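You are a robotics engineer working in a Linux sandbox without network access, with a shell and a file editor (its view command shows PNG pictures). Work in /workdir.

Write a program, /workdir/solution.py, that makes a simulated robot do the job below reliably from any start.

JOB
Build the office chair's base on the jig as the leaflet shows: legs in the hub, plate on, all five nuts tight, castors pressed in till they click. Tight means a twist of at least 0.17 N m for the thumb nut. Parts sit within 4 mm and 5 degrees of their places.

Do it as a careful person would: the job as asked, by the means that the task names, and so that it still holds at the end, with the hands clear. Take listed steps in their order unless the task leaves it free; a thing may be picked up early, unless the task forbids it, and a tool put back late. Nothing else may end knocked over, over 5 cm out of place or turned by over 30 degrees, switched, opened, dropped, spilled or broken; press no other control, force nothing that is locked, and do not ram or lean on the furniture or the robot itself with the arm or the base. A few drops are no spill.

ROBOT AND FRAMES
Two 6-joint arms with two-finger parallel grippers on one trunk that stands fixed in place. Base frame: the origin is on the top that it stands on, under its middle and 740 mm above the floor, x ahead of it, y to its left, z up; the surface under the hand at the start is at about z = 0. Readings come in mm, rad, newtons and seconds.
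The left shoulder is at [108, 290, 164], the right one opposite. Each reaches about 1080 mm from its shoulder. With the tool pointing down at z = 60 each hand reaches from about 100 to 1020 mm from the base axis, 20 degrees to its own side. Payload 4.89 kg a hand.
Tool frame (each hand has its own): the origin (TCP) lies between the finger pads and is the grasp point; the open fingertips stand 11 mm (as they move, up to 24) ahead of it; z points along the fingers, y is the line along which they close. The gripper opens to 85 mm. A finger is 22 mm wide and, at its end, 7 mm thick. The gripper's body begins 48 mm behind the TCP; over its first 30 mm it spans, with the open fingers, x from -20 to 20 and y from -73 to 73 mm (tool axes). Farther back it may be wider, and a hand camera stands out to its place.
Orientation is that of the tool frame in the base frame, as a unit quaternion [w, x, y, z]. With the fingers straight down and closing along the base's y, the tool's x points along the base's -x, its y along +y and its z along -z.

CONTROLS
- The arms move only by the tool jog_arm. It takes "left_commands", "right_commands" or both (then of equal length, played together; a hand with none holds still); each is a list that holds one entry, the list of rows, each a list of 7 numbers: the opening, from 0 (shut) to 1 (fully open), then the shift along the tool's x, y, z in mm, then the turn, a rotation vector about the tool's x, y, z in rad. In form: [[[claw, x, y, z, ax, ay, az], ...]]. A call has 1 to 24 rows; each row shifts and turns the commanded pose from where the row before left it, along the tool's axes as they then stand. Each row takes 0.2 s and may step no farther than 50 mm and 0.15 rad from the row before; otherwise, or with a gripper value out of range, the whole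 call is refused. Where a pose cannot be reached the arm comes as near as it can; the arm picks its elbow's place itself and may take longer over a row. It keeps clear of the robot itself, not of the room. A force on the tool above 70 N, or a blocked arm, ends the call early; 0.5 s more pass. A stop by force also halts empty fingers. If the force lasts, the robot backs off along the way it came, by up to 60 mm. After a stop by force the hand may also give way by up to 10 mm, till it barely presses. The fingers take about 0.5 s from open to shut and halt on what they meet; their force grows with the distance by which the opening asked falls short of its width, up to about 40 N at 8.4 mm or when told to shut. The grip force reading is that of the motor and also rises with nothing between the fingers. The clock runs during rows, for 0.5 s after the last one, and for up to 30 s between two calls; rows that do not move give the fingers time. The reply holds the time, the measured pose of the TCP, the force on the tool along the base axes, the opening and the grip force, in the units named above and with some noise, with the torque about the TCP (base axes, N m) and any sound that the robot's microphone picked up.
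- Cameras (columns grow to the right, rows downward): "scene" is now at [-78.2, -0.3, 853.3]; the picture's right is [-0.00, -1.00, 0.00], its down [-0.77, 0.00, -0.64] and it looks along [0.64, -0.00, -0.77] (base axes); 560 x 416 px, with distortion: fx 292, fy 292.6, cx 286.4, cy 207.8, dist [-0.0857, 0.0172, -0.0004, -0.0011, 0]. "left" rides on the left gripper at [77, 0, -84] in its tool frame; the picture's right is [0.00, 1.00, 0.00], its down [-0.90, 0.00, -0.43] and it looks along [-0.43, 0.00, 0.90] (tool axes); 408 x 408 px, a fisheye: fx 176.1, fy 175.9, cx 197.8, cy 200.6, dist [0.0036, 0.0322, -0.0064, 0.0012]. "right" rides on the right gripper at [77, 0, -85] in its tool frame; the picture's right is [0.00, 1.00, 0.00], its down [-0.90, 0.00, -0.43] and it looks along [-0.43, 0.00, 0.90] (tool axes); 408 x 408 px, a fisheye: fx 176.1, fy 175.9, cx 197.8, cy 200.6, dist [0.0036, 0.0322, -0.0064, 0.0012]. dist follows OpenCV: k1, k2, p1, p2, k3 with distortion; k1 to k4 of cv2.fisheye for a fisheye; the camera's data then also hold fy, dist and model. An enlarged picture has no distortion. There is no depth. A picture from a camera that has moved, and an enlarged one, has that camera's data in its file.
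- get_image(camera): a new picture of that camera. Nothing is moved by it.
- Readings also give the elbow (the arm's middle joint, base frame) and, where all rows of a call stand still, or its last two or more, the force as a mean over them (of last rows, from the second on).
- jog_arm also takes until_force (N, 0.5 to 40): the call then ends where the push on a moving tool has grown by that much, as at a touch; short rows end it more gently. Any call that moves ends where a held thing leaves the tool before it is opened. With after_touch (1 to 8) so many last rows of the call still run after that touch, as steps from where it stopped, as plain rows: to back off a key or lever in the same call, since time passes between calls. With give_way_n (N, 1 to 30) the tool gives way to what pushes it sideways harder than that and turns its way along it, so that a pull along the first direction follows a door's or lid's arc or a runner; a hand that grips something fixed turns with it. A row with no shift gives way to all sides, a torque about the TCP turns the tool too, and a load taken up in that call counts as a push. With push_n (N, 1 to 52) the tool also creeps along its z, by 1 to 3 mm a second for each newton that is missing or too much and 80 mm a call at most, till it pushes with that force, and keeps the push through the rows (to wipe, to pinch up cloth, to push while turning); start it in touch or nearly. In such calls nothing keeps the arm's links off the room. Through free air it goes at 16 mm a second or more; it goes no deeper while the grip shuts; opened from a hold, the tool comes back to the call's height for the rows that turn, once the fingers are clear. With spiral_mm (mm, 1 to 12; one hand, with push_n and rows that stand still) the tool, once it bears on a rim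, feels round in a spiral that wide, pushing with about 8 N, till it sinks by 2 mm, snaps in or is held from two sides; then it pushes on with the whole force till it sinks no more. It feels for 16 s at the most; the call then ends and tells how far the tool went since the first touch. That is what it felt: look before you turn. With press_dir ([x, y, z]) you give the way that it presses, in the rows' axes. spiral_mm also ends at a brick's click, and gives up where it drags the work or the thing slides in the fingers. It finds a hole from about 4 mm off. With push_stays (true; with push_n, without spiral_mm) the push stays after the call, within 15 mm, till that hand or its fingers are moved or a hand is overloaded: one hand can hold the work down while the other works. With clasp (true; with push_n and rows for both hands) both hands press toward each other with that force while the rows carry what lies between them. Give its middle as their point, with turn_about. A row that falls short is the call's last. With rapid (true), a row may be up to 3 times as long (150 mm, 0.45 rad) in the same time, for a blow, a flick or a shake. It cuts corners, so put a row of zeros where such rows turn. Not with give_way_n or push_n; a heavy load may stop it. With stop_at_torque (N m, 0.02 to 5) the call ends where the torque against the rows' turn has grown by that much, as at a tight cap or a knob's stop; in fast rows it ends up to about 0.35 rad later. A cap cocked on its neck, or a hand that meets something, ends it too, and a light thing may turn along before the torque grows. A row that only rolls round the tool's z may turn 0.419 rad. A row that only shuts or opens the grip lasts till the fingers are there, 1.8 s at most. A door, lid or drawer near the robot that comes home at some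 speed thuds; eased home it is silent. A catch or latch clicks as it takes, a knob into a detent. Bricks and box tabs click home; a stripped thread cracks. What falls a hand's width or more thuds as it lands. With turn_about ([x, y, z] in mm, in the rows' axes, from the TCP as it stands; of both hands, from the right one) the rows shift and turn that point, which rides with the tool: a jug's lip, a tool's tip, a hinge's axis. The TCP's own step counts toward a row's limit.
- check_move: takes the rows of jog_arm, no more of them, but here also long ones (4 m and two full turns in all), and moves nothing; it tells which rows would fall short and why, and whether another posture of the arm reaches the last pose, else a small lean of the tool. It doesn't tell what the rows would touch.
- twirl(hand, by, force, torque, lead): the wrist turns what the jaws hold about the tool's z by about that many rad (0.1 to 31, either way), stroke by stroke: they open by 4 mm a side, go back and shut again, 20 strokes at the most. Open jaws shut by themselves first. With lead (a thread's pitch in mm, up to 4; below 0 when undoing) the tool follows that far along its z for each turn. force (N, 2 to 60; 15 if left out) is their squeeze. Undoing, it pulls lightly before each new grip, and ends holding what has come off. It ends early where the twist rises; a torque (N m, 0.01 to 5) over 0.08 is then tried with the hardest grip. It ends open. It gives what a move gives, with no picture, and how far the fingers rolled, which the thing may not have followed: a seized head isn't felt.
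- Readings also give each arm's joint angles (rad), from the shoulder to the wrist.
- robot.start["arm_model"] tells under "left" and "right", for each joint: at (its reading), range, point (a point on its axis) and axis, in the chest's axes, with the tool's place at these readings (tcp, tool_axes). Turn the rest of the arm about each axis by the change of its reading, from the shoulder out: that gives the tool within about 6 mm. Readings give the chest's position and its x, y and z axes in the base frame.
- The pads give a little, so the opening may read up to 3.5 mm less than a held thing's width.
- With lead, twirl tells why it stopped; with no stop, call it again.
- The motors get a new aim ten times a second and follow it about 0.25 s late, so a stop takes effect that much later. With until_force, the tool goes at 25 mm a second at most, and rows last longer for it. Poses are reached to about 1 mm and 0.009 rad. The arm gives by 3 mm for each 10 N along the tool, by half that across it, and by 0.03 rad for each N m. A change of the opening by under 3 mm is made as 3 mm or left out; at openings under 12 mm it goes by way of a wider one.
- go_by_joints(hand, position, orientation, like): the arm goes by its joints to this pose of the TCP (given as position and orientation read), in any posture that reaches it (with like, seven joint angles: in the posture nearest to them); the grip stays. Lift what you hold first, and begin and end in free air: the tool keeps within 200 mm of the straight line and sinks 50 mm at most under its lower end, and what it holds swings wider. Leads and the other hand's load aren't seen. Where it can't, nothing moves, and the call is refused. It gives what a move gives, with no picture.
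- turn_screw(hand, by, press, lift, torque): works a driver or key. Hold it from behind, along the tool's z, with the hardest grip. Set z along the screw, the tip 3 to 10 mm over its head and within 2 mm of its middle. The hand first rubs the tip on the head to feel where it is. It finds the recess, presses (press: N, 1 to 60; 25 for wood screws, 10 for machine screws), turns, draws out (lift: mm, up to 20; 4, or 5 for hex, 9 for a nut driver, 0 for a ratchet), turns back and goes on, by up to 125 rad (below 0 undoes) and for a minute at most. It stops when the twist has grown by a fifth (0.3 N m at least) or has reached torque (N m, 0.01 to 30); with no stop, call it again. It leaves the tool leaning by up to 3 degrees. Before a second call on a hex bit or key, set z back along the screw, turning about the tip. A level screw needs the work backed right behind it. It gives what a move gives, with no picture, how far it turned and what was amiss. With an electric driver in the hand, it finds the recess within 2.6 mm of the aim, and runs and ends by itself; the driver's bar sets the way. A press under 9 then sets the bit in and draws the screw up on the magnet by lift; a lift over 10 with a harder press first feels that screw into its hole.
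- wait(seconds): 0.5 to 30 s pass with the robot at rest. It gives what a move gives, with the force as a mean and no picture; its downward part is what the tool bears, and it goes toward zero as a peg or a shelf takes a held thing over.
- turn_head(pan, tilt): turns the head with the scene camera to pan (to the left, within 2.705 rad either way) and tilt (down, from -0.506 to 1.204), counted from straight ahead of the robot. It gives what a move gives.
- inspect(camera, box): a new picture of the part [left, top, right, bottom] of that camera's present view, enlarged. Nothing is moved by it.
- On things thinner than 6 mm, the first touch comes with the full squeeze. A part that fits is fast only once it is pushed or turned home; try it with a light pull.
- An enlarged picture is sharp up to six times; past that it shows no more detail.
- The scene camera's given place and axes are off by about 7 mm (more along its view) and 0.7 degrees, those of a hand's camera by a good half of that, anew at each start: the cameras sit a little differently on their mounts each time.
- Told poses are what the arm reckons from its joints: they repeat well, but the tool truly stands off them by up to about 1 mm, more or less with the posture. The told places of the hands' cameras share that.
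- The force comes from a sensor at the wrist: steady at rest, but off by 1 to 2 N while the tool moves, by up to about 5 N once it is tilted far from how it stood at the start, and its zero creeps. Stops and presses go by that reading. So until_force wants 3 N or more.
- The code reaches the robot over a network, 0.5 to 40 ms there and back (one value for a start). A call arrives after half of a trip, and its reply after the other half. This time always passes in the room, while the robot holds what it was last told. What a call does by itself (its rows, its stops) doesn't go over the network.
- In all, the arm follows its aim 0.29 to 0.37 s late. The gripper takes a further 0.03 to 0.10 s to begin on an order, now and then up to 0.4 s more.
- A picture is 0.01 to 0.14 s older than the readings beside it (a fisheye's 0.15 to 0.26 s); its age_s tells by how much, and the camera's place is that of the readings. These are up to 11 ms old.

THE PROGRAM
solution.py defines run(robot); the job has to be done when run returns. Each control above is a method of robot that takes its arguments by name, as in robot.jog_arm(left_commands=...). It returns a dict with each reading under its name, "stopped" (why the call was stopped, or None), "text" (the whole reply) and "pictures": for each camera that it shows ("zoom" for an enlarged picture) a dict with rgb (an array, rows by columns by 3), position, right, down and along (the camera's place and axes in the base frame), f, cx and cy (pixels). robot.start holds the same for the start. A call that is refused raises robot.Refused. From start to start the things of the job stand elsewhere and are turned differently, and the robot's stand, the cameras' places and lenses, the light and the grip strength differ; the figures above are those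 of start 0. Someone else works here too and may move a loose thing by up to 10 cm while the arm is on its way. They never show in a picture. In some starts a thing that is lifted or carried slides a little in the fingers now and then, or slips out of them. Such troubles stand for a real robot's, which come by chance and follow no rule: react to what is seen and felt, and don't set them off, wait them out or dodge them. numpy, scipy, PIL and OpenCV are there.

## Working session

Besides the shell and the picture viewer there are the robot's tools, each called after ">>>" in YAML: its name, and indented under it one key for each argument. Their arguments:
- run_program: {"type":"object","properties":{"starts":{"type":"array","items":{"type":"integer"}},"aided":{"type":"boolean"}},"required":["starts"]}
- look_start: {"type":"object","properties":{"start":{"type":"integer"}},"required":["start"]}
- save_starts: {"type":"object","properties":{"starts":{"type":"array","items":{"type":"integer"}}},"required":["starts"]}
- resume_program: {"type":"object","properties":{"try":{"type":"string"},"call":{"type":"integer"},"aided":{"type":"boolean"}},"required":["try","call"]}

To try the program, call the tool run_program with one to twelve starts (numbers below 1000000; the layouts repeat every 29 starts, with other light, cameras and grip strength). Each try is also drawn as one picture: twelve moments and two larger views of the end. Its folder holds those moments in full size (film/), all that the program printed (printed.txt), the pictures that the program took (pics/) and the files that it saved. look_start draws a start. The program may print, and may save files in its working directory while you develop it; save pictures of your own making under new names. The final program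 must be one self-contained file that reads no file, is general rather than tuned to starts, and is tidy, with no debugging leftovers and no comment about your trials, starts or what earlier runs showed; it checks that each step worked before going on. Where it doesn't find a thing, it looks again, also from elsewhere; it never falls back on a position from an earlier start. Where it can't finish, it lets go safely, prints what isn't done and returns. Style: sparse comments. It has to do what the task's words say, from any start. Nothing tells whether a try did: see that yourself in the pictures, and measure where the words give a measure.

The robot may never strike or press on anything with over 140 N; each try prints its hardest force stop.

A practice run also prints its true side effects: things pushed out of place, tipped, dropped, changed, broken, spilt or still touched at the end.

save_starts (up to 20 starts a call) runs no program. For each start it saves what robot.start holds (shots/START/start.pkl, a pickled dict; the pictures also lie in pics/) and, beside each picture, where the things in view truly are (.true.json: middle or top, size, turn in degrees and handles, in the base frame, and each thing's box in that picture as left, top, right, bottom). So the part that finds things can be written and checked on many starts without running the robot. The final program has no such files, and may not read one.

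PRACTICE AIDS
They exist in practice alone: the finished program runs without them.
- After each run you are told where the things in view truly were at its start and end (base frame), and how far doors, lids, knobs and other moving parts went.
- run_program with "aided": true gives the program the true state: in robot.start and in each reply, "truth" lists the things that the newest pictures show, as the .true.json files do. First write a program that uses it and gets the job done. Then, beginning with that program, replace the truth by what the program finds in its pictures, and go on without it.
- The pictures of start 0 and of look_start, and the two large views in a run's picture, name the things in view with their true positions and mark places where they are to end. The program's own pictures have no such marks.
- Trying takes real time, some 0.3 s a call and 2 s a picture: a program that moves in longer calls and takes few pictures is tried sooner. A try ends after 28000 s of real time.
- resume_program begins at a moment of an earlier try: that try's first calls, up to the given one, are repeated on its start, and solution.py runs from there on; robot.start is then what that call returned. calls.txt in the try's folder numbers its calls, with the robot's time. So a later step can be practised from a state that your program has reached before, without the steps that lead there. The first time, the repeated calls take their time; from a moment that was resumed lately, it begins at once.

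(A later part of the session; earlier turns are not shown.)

View /workdir/runs/059_start213/film.png

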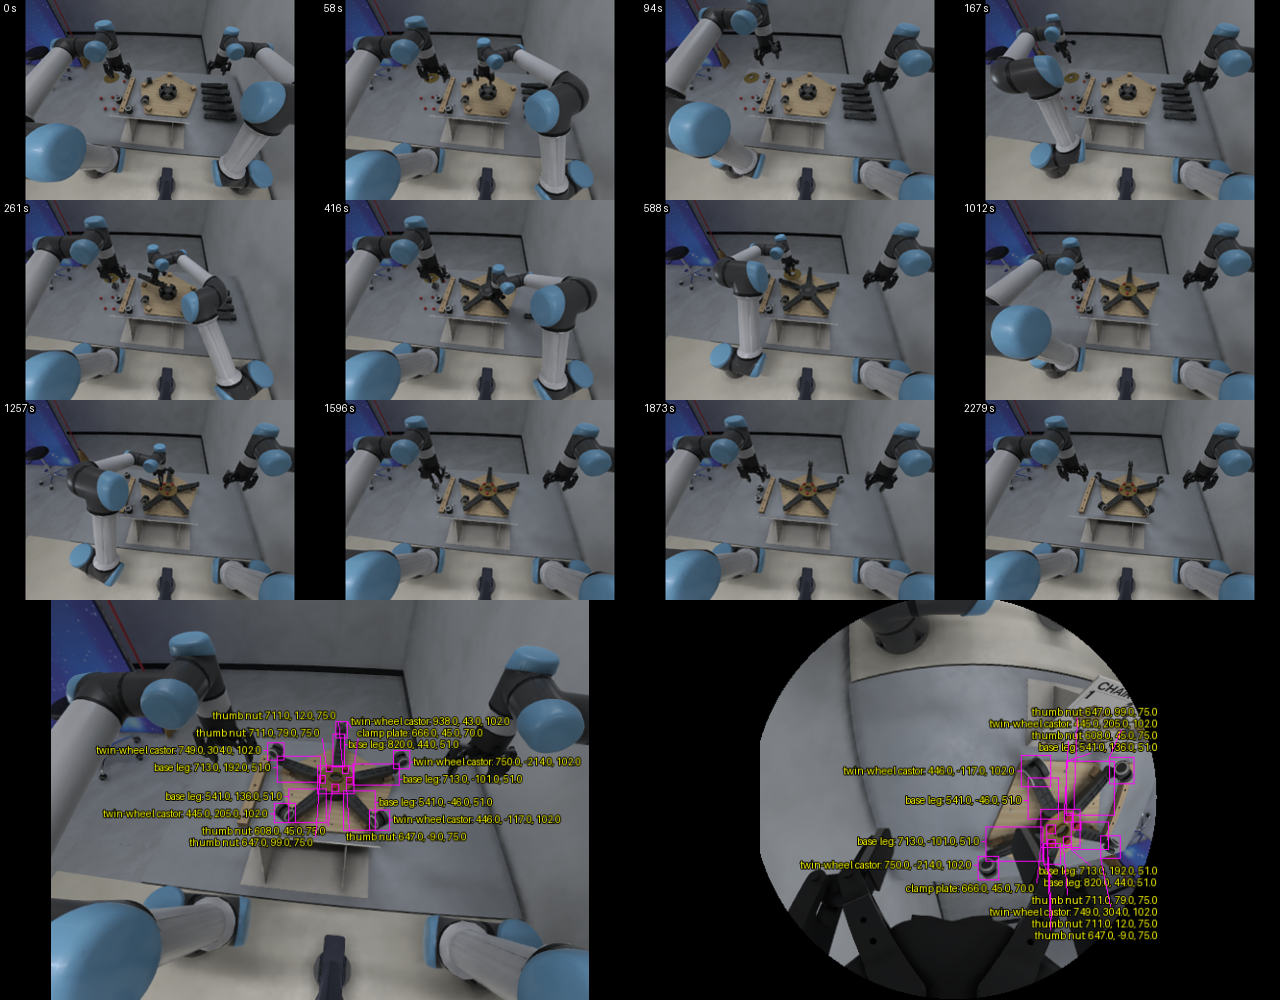

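```bash
cd /workdir/dev; sed -n 521,1010p final_v12.py
```

```text
    for index in np.argsort(-scores, axis=None)[:400]:
        k, j = divmod(index, len(offsets))
        pose = shift(*offsets[j]) @ poses[k]
        if len(best) < count and all(norm(carry(pose, shape.corners) - carry(other, shape.corners), axis=1).max() > 3 * step
                                     for other in best):
            best.append(pose)
    return best


# ---------------------------------------------------------------- the arms

TOOL_LENGTH = 242.0
JOINT_LOW = np.array([-2.2, -1.2, 0.25, 0.25, 0.4, -3.0])
JOINT_HIGH = np.array([1.5, 1.7, 2.65, 3.0, np.pi - 0.4, 3.0])
SHOULDER_ROOM = 28.0
PLAY = 12.0
BACK = 50.0
HOME = (-0.05, -0.35, 1.75, 1.4, np.pi / 2, 0)
CAMERA = frame((77, 0, -84.5), [[0, -0.9026, -0.4305], [1, 0, 0], [0, -0.4305, 0.9026]])


def fingertip(width):
    """How far the fingertips stand ahead of the TCP at an opening."""
    return np.sqrt(57.15 ** 2 - (width / 2 - 4.9) ** 2) - 32


def hand_balls(width):
    """The gripper and its camera as balls (x, y, z, radius) in the tool frame."""
    half, tip = width / 2, fingertip(width)
    finger = [(x, half + 3.7, tip - z, 3.7) for x in (-7.5, 0, 7.5) for z in (3.5, 10, 17, 24, 31)]
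    finger += [(x, half + 9.5, tip - z, 3.7) for x in (-4, 4) for z in (11, 19, 27)]
    finger += [(x, half + y, tip - z, r) for x in (-6, 6) for y, z, r in ((10, 38, 8), (17, 45, 9), (24, 52, 10))]
    finger += [(0, 0.55 * half + 30, tip - 72, 21), (0, 59, -62 - 0.62 * half, 11), (0, 0.3 * half + 12, -68, 21), (0, 42, -92, 24)]
    body = [(0, 0, -105, 42), (0, 0, -145, 46), (0, 0, -190, 46), (79, 0, -97, 25), (53, 0, -115, 16)]
    body += [(-43, y, z, 14.5) for y in (-5, 5) for z in (-91, -112)]
    return np.vstack([finger, np.array(finger) * (1, -1, 1, 1), body])


def spin(axis, angles):
    return Rotation.from_rotvec(np.outer(angles, np.eye(3)["xyz".index(axis)])).as_matrix()


class Linkage:
    """One arm's kinematics. The left arm is the mirror image of the right."""

    def __init__(self, side):
        self.mirror = np.diag([1.0, -1.0 if side == "left" else 1.0, 1.0, 1.0])
        self.shoulder = np.array([60.0, -420.0, 164.0])

    def _points(self, q):
        def out(angle, length):
            return length * np.c_[np.sin(angle), 0 * angle, np.cos(angle)]
        elbow = out(q[:, 1], 425)
        wrist = elbow + out(q[:, 1] + q[:, 2], 392)
        return elbow, wrist, wrist + out(q[:, 1] + q[:, 2] - q[:, 3] + np.pi / 2, 100) + (0, 134, 0)

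    def forward(self, q):
        swing = spin("z", q[:, 0])
        poses = np.tile(np.eye(4), (len(q), 1, 1))
        poses[:, :3, :3] = (swing @ spin("y", q[:, 1] + q[:, 2] - q[:, 3]) @ spin("x", np.pi / 2 - q[:, 4])
                            @ DOWN[:3, :3] @ spin("z", q[:, 5]))
        poses[:, :3, 3] = self.shoulder + (swing @ self._points(q)[2][..., None])[..., 0] + TOOL_LENGTH * poses[:, :3, 2]
        return self.mirror @ poses @ self.mirror

    def solve(self, poses):
        """Joint angles for a stack of tool poses, and which of them lie within the joints' ranges."""
        poses = self.mirror @ poses @ self.mirror
        x, y, z = (poses[:, :3, 3] - TOOL_LENGTH * poses[:, :3, 2] - self.shoulder).T
        radius = np.maximum(np.hypot(x, y), 135)
        q1 = np.arctan2(y, x) - np.arcsin(134 / radius)
        local = spin("z", -q1) @ poses[:, :3, :3]
        pitch, roll = np.arctan2(-local[:, 0, 2], -local[:, 2, 2]), np.arcsin(np.clip(-local[:, 1, 2], -1, 1))
        out, up = np.sqrt(radius ** 2 - 134 ** 2) - 100 * np.cos(pitch), z + 100 * np.sin(pitch)
        q3 = np.arccos(np.clip((out ** 2 + up ** 2 - 425 ** 2 - 392 ** 2) / (2 * 425 * 392), -1, 1))
        q2 = np.arctan2(out, up) - np.arctan2(392 * np.sin(q3), 425 + 392 * np.cos(q3))
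        rest = DOWN[:3, :3] @ spin("x", roll) @ spin("y", -pitch) @ local
        q = np.c_[q1, q2, q3, q2 + q3 - pitch, np.pi / 2 + roll, np.arctan2(rest[:, 1, 0], rest[:, 0, 0])]
        return q, np.all((q > JOINT_LOW) & (q < JOINT_HIGH), axis=1)

    def balls(self, q):
        """The links as balls (x, y, z, radius) from the shoulder out, for a stack of joint angles."""
        elbow, wrist, hand = self._points(q)
        y = np.array([0, 1, 0])
        links = [(0 * elbow + k * y, 75) for k in (70, 138)]
        links += [(k * elbow + 138 * y, 52) for k in np.linspace(0.15, 0.75, 8)] + [(0.93 * elbow + 138 * y, 86)]
        links += [(elbow + k * y, 62) for k in (10, 60)] + [(0.87 * elbow + 0.13 * wrist + 7 * y, 58)]
        links += [(elbow + k * (wrist - elbow) + 7 * y, 42) for k in np.linspace(0.25, 0.9, 6)]
        links += [(wrist - 5 * y, 62)] + [(wrist + k * y, 46) for k in (60, 134)] + [(hand, 50), (1.5 * hand - 0.5 * (wrist + 134 * y), 42)]
        centres = np.stack([centre for centre, _ in links], 1) @ np.swapaxes(spin("z", q[:, 0]), 1, 2) + self.shoulder
        return np.dstack([carry(self.mirror, centres), np.tile([radius for _, radius in links], (len(q), 1))])


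def placed(pose, balls):
    centres = carry(pose, balls[:, :3])
    return np.concatenate([centres, np.broadcast_to(balls[:, 3:], (*centres.shape[:-1], 1))], -1)


def gap(balls, things, most=25.0):
    """How far each ball is from the nearest thing, up to most."""
    gaps = np.full(len(balls), most)
    reach = balls[:, 3] + most
    for thing in things:
        corners = carry(thing.pose, thing.shape.corners)
        near = np.flatnonzero(balls[:, 2] - reach < corners[:, 2].max())
        for k in (1, 0):
            near = near[abs(balls[near, k] - balls[near, k].clip(corners[:, k].min(), corners[:, k].max())) < reach[near]]
        if len(near):
            distance = thing.shape.distance(carry(inv(thing.pose), balls[near, :3]), reach[near])
            gaps[near] = np.minimum(gaps[near], distance - balls[near, 3])
    return gaps


def between(a, b, shares):
    step = untwist(inv(a) @ b)
    return np.array([a @ twist(share * step) for share in shares])


def detours(start, end, clear):
    """Ways between two postures, from trees of clear steps grown at random from both."""
    chance, trees = np.random.default_rng(0), ([[start]], [[end]])
    for k in range(300):
        own, other = trees[k % 2], trees[1 - k % 2]
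        way = own[chance.integers(len(own))]
        q = way[-1] + chance.normal(0, 0.25, 6) + (0, -0.1, 0, -0.1, 0, 0)
        if clear([way[-1], q]):
            own.append([*way, q])
            way = own[-1] + min(other, key=lambda way: norm(way[-1] - q))[::-1]
            yield way[::-1] if k % 2 else way


class Arm(Linkage):
    """Moves one arm, and knows what it holds."""

    def __init__(self, bench, side):
        super().__init__(side)
        self.bench, self.side = bench, side
        self.aim, self.claw = self.pose, 1.0
        self.mount = np.eye(4)
        self.parked = Thing(PARKED, self.mirror)
        self.load, self.hold, self.grasp = None, None, None

    def read(self, name):
        return self.bench.reading[f"{self.side}_{name}"]

    @property
    def pose(self):
        w, x, y, z = self.read("orientation")
        return frame(self.read("position"), Rotation.from_quat([x, y, z, w]).as_matrix())

    @property
    def joints(self):
        return np.delete(self.read("joint angles"), 2)

    @property
    def width(self):
        return float(np.clip(self.read("gripper_width"), 0, 85))

    @property
    def holding(self):
        return self.load is not None and self.width > self.grasp.width / 2

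    @property
    def other(self):
        return next(arm for arm in self.bench.arms if arm is not self)

    def body(self):
        return np.vstack([self.balls(self.joints[None])[0], placed(self.pose, hand_balls(self.width))])

    def clearance(self, poses, width, things, load=None, most=25.0):
        """The least gap at each tool pose, the links' gaps counting half; minus infinity where it is out of reach."""
        q, reached = self.solve(poses)
        hand = hand_balls(width) if load is None else np.vstack([hand_balls(width), load])
        links, hands = self.balls(q[reached]) + (0, 0, 0, 4), placed(poses[reached], hand)
        found = [share * gap(balls.reshape(-1, 4), [*things, self.other.parked], most / share).reshape(balls.shape[:2])
                 for balls, share in ((links, 0.5), (hands, 1.0))]
        found += [norm(hands[..., :3] - links[:, [k], :3], axis=2) - hands[..., 3] - links[:, [k], 3] - SHOULDER_ROOM for k in range(6)]
        if load is not None:
            found += [(norm(hands[:, -len(load):, :3] - links[:, [k], :3], axis=2) - links[:, [k], 3]) / 2 for k in range(18, 22)]
        # Bent far inward, the gripper's wide side would meet the wrist.
        found.append(300 * (2.47 + 0.3 * np.sin(q[reached, 5:] - 1) ** 4 - q[reached, 4:5]))
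        gaps = np.full(len(poses), -np.inf)
        gaps[reached] = np.hstack(found).min(1)
        return gaps

    def jog(self, poses, rest=0, **options):
        """Plays one row to each pose and then some rows at rest; gives the reason if it was stopped."""
        poses = [self.aim, *poses]
        poses += [poses[-1]] * rest
        rows = [[self.claw, *map(float, untwist(inv(a) @ b))] for a, b in zip(poses, poses[1:])]
        for first in range(0, len(rows), 24):
            stopped = self.bench.call("jog_arm", **{f"{self.side}_commands": [rows[first:first + 24]]}, **options)["stopped"]
            if stopped:
                break
        distance, angle = apart(poses[-1], self.pose)
        astray = stopped or {"push_n", "give_way_n"} & set(options) or distance > 2.5 or angle > 1.2
        self.aim = self.pose if astray else between(poses[-1], self.pose, [0.5])[0]
        return stopped

    def line(self, goal, stride=20.0, rest=0, **options):
        distance, angle = apart(self.aim, goal)
        count = int(max(distance / stride, angle / 5)) + 1
        return self.jog(between(self.aim, goal, np.arange(1, count + 1) / count), rest, **options)

    def press(self, force, poses=(), **options):
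        """Pushes straight down, at rest or on the way through some poses."""
        return self.jog(poses, rest=0 if len(poses) else 6, push_n=force, press_dir=[-float(value) for value in self.aim[2, :3]], **options)

    def weigh(self):
        """The upward force on the tool at rest."""
        self.jog([], rest=3)
        return self.read("ft_force")[2]

    def grip(self, width):
        self.claw = float(np.clip(width / 85, 0, 1))
        return self.jog([], rest=1)

    def back_off(self):
        self.line(self.aim @ shift(z=-BACK), stride=12, rest=2)

    def let_go(self):
        thing, self.load = self.load, None
        thing.pose = self.pose @ self.hold
        self.grip(max(self.width, self.grasp.width) + PLAY)
        self.back_off()
        return thing

    def check_load(self):
        if not self.holding:
            raise Trouble(f"the {self.side} hand has lost its load")

    def route(self, goal):
        """Tool poses for a clear way to the goal: low and straight with a load, else an arc, at need a way round."""
        things = [thing for thing in self.bench.things if thing is not self.load]
        load = None if self.load is None else placed(self.hold, self.load.shape.skin())
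        width = max(self.width, 85 * self.claw)
        start, end = self.solve(np.array([self.aim, goal]))[0].clip(JOINT_LOW + 1e-3, JOINT_HIGH - 1e-3)
        ends = self.forward(np.array([start, end]))
        at_ends = self.clearance(ends, width, things, load)

        def clear(way, room):
            poses = self.forward(np.vstack([self._stretch(a, b)[0] for a, b in zip(way, way[1:])]))
            gone = norm(poses[:, None, :3, 3] - ends[:, :3, 3], axis=2)
            return np.all(self.clearance(poses, width, things, load) >= np.minimum(room, (at_ends + room / 120 * gone).min(1) - 1.5))

        def level(lift):
            poses = self.forward(np.linspace(start, end, 2 + int(apart(*ends)[0] / 150)))
            poses[:, :2, 3] = np.linspace(*ends[:, :2, 3], len(poses))
            poses[:, 2, 3] = ends[:, 2, 3].max() + lift
            return [start, *self.solve(poses)[0], end]

        def around(room):
            return detours(start, end, lambda way: clear(way, room))

        raised = np.array([0, -1, 0, -1, 0, 0])
        low = [level(lift) for lift in (0, 25, 50, 80, 120, 170) if self.load]
        direct = low + [[start, start + a * raised, end + b * raised, end]
                        for a, b in sorted(itertools.product((0, 0.08, 0.18, 0.32, 0.5), repeat=2), key=sum)]
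        for room, ways in ((18, low), (12, low), (18, direct), (7, low), (18, around(18)), (6, direct), (6, around(6)), (3, direct)):
            for way in ways:
                if clear(way, room):
                    return [pose for a, b in zip(way, way[1:]) if abs(a - b).max() > 1e-3 for pose in self.forward(self._stretch(a, b)[1])]
        raise NoWay(f"the {self.side} arm has no clear way")

    def _stretch(self, a, b):
        """Joint angles from a to b: close together for checking, and one to a row, eased at both ends."""
        poses = self.forward(np.linspace(a, b, 21))
        steps = np.array([apart(first, second) for first, second in zip(poses, poses[1:])]).max(0) * 20
        size = max(steps[0] / (32 if self.load else 42), steps[1] / 7.5, abs(a - b).max() / 0.16)
        count = int(size) + 3
        pace = np.minimum(1, np.minimum(np.arange(count) + 1, count - np.arange(count)) / 2.5)
        return np.linspace(a, b, int(3 * size) + 3)[1:], a + np.outer(np.cumsum(pace) / pace.sum(), b - a)

    def travel(self, goal):
        """Through free air to the goal, and to rest there."""
        self.other.make_way()
        stopped = self.jog(self.route(goal), rest=2)
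        if not stopped and apart(self.aim, goal)[0] > 0.5:
            stopped = self.line(goal, rest=2)
        if stopped:
            raise Trouble(f"the {self.side} arm was stopped: {stopped}")

    def make_way(self):
        home = self.forward(np.array([HOME]))[0]
        if apart(self.pose, home)[0] > 30 and self.jog(self.route(home)):
            raise Trouble(f"the {self.side} arm could not make way")

    def regard(self, point, distance, tilt=0, unlike=None):
        """Brings the camera this far from the point, at about this tilt and on another side than unlike, if it can."""
        views = [(a, t, r, d) for t in (0, 15, 30, 45) for a in range(0, 360 if t else 1, 45)
                 for r in range(0, 360, 45) for d in (1, 1.3, 1.7)]
        poses = np.array([shift(*point) @ turn("z", a) @ turn("y", t) @ turn("z", r) @ DOWN @ shift(-77, 0, 84.5 - d * distance)
                          for a, t, r, d in views])
        eyes = carry(poses, CAMERA[:3, 3])
        tilts, distances = np.array(views)[:, [1, 3]].T
        moves = (self.solve(poses)[0] - self.joints) * (2, 2, 2, 1, 1, 0.6)
        costs = norm(moves, axis=1) + abs(tilts - tilt) / 12 + 6 * distances
        if unlike is not None:
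            costs += 100 * (unit(eyes - point) @ unit(unlike - point) > np.cos(np.radians(24)))
        costs[self.clearance(poses, 85, self.bench.things) < 12] = np.inf
        blocked = []
        for k in np.argsort(costs)[:np.sum(costs < np.inf)]:
            hidden = self.bench.leaflet.hides(point[None] + (0, 0, 25), eyes[k])[0]
            if not hidden and len(blocked) < 4 and all(norm(moves[k] - move) > 1 for move in blocked):
                self.claw = 1.0
                with contextlib.suppress(NoWay):
                    self.travel(poses[k])
                    return True
                blocked.append(moves[k])
        return False

    def picture(self, point=None, radius=0.0):
        """The hand camera's whole view, or the part around a point, enlarged."""
        if point is None:
            data = self.bench.call("get_image", camera=self.side)["pictures"][self.side]
        else:
            lens = self.bench.lenses[self.side]
            x, y, z = carry(inv(self.pose @ CAMERA @ self.mount), point)
            middle = (lens["cx"], lens["cy"]) + lens["f"] * np.arctan2(np.hypot(x, y), z) * unit([x, y])
            half = np.clip(lens["f"] * np.arctan(radius / norm([x, y, z])), 34, 130)
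            middle = middle.clip(half, len(lens["rgb"]) - half)
            corners = [int(value) for value in np.r_[middle - half, middle + half]]
            data = self.bench.call("inspect", camera=self.side, box=corners)["pictures"]["zoom"]
        return Picture(data, self.mount, self.bench.body())


# ---------------------------------------------------------------- finding things

def resting(shape, up):
    """The pose in which a shape lies on the plane z = 0 with this side up, its centre over the origin."""
    pose = frame((0, 0, 0), Rotation.align_vectors([[0, 0, 1]], [up])[0].as_matrix())
    x, y, _ = carry(pose, shape.centre)
    return shift(-x, -y, -carry(pose, shape.corners)[:, 2].min()) @ pose


def tops(points, things):
    """The height of the things over each point of the table."""
    heights = np.arange(0.0, 140)
    columns = np.c_[np.repeat(points[:, :2], len(heights), axis=0), np.tile(heights, len(points)), np.zeros(len(heights) * len(points))]
    return ((gap(columns, things, 1.0) <= 0).reshape(len(points), -1) * heights).max(1)


def about(point, *turns):
    return [shift(*point) @ pose @ shift(*np.negative(point)) for pose in itertools.chain(*turns)]


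@dataclass(eq=False)
class Kind:
    """How a kind of part is looked for. It may lie with any of ups on top, and is laid down with the first steady ones."""
    name: str
    shape: Shape
    count: int
    colour: str
    area: float
    bridge: int
    ups: list
    steady: int
    headings: range
    lookalikes: list
    span: float
    step: float
    distance: float
    evidence: float


LEGS = Kind("leg", LEG, count=5, colour="dark", area=3500, bridge=4, span=48, step=6, distance=260, evidence=28,
            ups=[(-0.168, 0, 0.986), (1, 0, 0), (-0.04, 1, 0), (-0.04, -1, 0), (0.1, 0, -1), *box([0], (-1, 1), (-1, 1))], steady=5,
            headings=range(0, 360, 4), lookalikes=[shift(x) for x in range(-36, 37, 3)])
PLATES = Kind("clamp plate", PLATE, count=1, colour="brass", area=3500, bridge=4, span=40, step=4, distance=220, evidence=15,
              ups=[(0, 0, 1)], steady=1, headings=range(0, 72, 6), lookalikes=[turn("z", angle) for angle in range(-36, 36)])
NUTS = Kind("thumb nut", NUT, count=5, colour="red", area=120, bridge=1, span=12, step=1.5, distance=170, evidence=-5,
            ups=[(0, 0, 1), (0, 0, -1), (1, 0, 0), (0.87, 0, 0.49)], steady=3, headings=range(0, 360, 15),
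            lookalikes=[turn("z", angle) for angle in range(-20, 25, 5)])
CASTORS = Kind("castor", CASTOR, count=5, colour="dark", area=900, bridge=7, span=28, step=4, distance=200, evidence=28,
               ups=[(0, 1, 0), (0, -1, 0), *circle((0, 0, 0), "y", 1, np.arange(0, 360, 30))[1]], steady=2, headings=range(0, 360, 15),
               lookalikes=about(AXLE, (turn("y", angle) @ turn("z", flip) for angle in range(0, 360, 4) for flip in (0, 180))))
KINDS = {kind.shape: kind for kind in (LEGS, PLATES, NUTS, CASTORS)}
TABLE = np.array([(-470, 290), (-620, 645)])
CELL = 2.5
SURE, CERTAIN = 0.48, 0.78


class Bench:
    """The robot's latest readings, and where everything is."""

    def __init__(self, robot):
        self.robot, self.reading, self.clicked = robot, robot.start, False
        self.lenses = robot.start["pictures"]
        self.arms = self.left, self.right = Arm(self, "left"), Arm(self, "right")
        self.room, self.jig, self.hub, self.leaflet = (Thing(shape, np.eye(4)) for shape in (ROOM, JIG, HUB, LEAFLET))
        self.things = [self.room, self.jig, self.hub, self.leaflet, Thing(MAST, np.eye(4))]

    def call(self, control, **arguments):
        try:
            reply = getattr(self.robot, control)(**arguments)
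        except self.robot.Refused as refusal:
            raise Trouble(f"{control} was refused: {refusal}") from refusal
        self.reading = {**self.reading, **reply}
        for sound in re.findall("snap|click|pop", str(reply.get("heard"))):
            self.clicked = sound != "pop"
        return reply

    def body(self):
        return np.vstack([arm.body() for arm in self.arms])

    def nearer_arm(self, point):
        return self.left if point[1] > 0 else self.right

    def loose(self, kind=None):
        return [thing for thing in self.things if thing.loose and (kind is None or thing.shape is kind.shape)]

    def missing(self, kind):
        return kind.count - sum(thing.shape is kind.shape for thing in self.things)

    def around(self, thing=None):
        """What may hide the thing."""
        return [other for other in self.things if other is not thing and other.shape not in (ROOM, MAST)]

    def set_hub(self, pose):
        self.hub.pose = shift(*pose[:2, 3], HUB_TOP) @ turn("z", heading(pose))
        self.jig.pose = self.room.pose = self.hub.pose @ shift(z=-HUB_TOP)

    def find_jig(self):
        pictures = [Picture(data, np.eye(4), self.body()) for data in self.lenses.values()]
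        for _ in range(3):
            guesses = search(JIG, [shift(690) @ turn("z", angle) for angle in range(-32, 33, 8)], pictures, 240, 12, count=6)
            guesses = [fit(JIG, pose, pictures, (20, 20, 0.1, 0.1, 0.1, 8), (20, 12, 8)).pose @ shift(z=HUB_TOP) for pose in guesses]
            found = [fit(HUB, pose, [picture], (15, 15, 0.1, 0.1, 0.1, 3), (16, 10, 6)) for pose in guesses for picture in pictures]
            pose, share, _ = likeliest(found)
            if share > 0.55:
                self.set_hub(pose)
                self.leaflet.pose = self.jig.pose @ shift(-260)
                self.find_leaflet(pictures)
                return
            pictures = [Picture(self.call("inspect", camera="scene", box=[110, 60, 450, 320])["pictures"]["zoom"], np.eye(4), self.body())]
            pictures += [arm.picture() for arm in self.arms]
        raise Trouble("the jig was not found")

    def find_leaflet(self, pictures):
        """Tells whether the pictures show it well. Where it reaches the board, its front may be propped on that."""
        def judged(pose, slack):
            """Each picture also judges by itself, as the cameras may disagree a little."""
            pose, _, evidence = fit(LEAFLET, pose, pictures, (10, 10, *slack, 2), (14, 10, 7))
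            verdicts = [fit(LEAFLET, pose, [picture], (4, 4, 4, 0.5, 0.5, 0.5), (10, 7)) for picture in pictures]
            return Fit(pose, likeliest(verdicts).share, evidence + sum(verdict.evidence for verdict in verdicts if verdict.share))

        expected = shift(*self.leaflet.pose[:2, 3]) @ turn("z", heading(self.leaflet.pose))
        poses = search(LEAFLET, [expected @ turn("z", angle) for angle in range(-24, 25, 3)], pictures, 200, 10)
        found = [judged(pose, (0.1, 0.1, 0.1)) for pose in (*poses, expected)]
        found += [judged(pose @ shift(z=13) @ turn("y", -3.5), (2, 1, 0.5))
                  for pose, _, _ in found if self.ground(carry(pose, box([0], range(-210, 211, 30), [0]))).any()]
        self.leaflet.pose, share, _ = likeliest(found)
        return share > 0.55

    def calibrate(self, arm):
        """Finds how the hand's camera sits on its mount, from views of the hub from all round."""
        top, pictures = self.hub.pose[:3, 3], []
        views = [(0, 0, roll, aside) for roll, aside in ((0, 0), (100, 50), (170, -40), (-100, 50), (0, -70), (0, 70))]
        views += [(side, 30, 0, 0) for side in (90, 180, 270)]
        poses = []
        for side, tilt, roll, aside in views:
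            options = np.array([shift(*top) @ turn("z", side) @ turn("y", tilt + more) @ turn("z", roll - side) @ DOWN @ shift(-77, aside, -back)
                                for more in (0, -15, 15) for back in (135, 180, 230)])
            poses += list(options[arm.clearance(options, 85, self.things) > 8][:1])
        if len(poses) < 4:
            raise Trouble(f"the {arm.side} camera cannot be brought over the hub")
        arm.claw, arm.mount, tops = 1.0, np.eye(4), []
        for pose in sorted(poses, key=lambda pose: arm.solve(pose[None])[0][0, 5]):
            arm.travel(pose)
            picture = arm.picture(self.hub.pose[:3, 3], 100)
            guess = search(HUB, [self.hub.pose @ turn("z", angle) for angle in (-6, -3, 0, 3, 6)], [picture], 30, 3)[0]
            seen = fit(HUB, guess, [picture], (5, 5, 4, 0.1, 0.1, 3)).pose
            if not pictures:
                self.set_hub(seen)
            pictures.append(picture)
            tops.append(carry(inv(picture.told), seen[:3, 3]))

        def misses(numbers):
            seen = [carry(picture.told @ twist(numbers[:6]), top) for picture, top in zip(pictures, tops)]
            return np.r_[np.ravel(seen - np.r_[numbers[6:], HUB_TOP]), numbers[:3] / 4, np.degrees(numbers[3:6]) / 0.5]

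        numbers = least_squares(misses, np.r_[np.zeros(6), top[:2]], loss="soft_l1").x
        for picture in pictures:
            picture.mount = twist(numbers[:6])
        pose = frame((*numbers[6:], HUB_TOP), self.hub.pose[:3, :3])
        pose, share, _ = fit(HUB, pose, pictures, (8, 8, 0.3, 0.05, 0.05, 2), (4, 2.5, 1.5, 0.8, 0.8),
                             pivot=pose, mount_slack=(4, 4, 4, 0.5, 0.5, 0.5))
        if share < 0.6:
            raise Trouble(f"the {arm.side} camera does not show the hub clearly")
        arm.mount = pictures[0].mount
        self.set_hub(pose)
```

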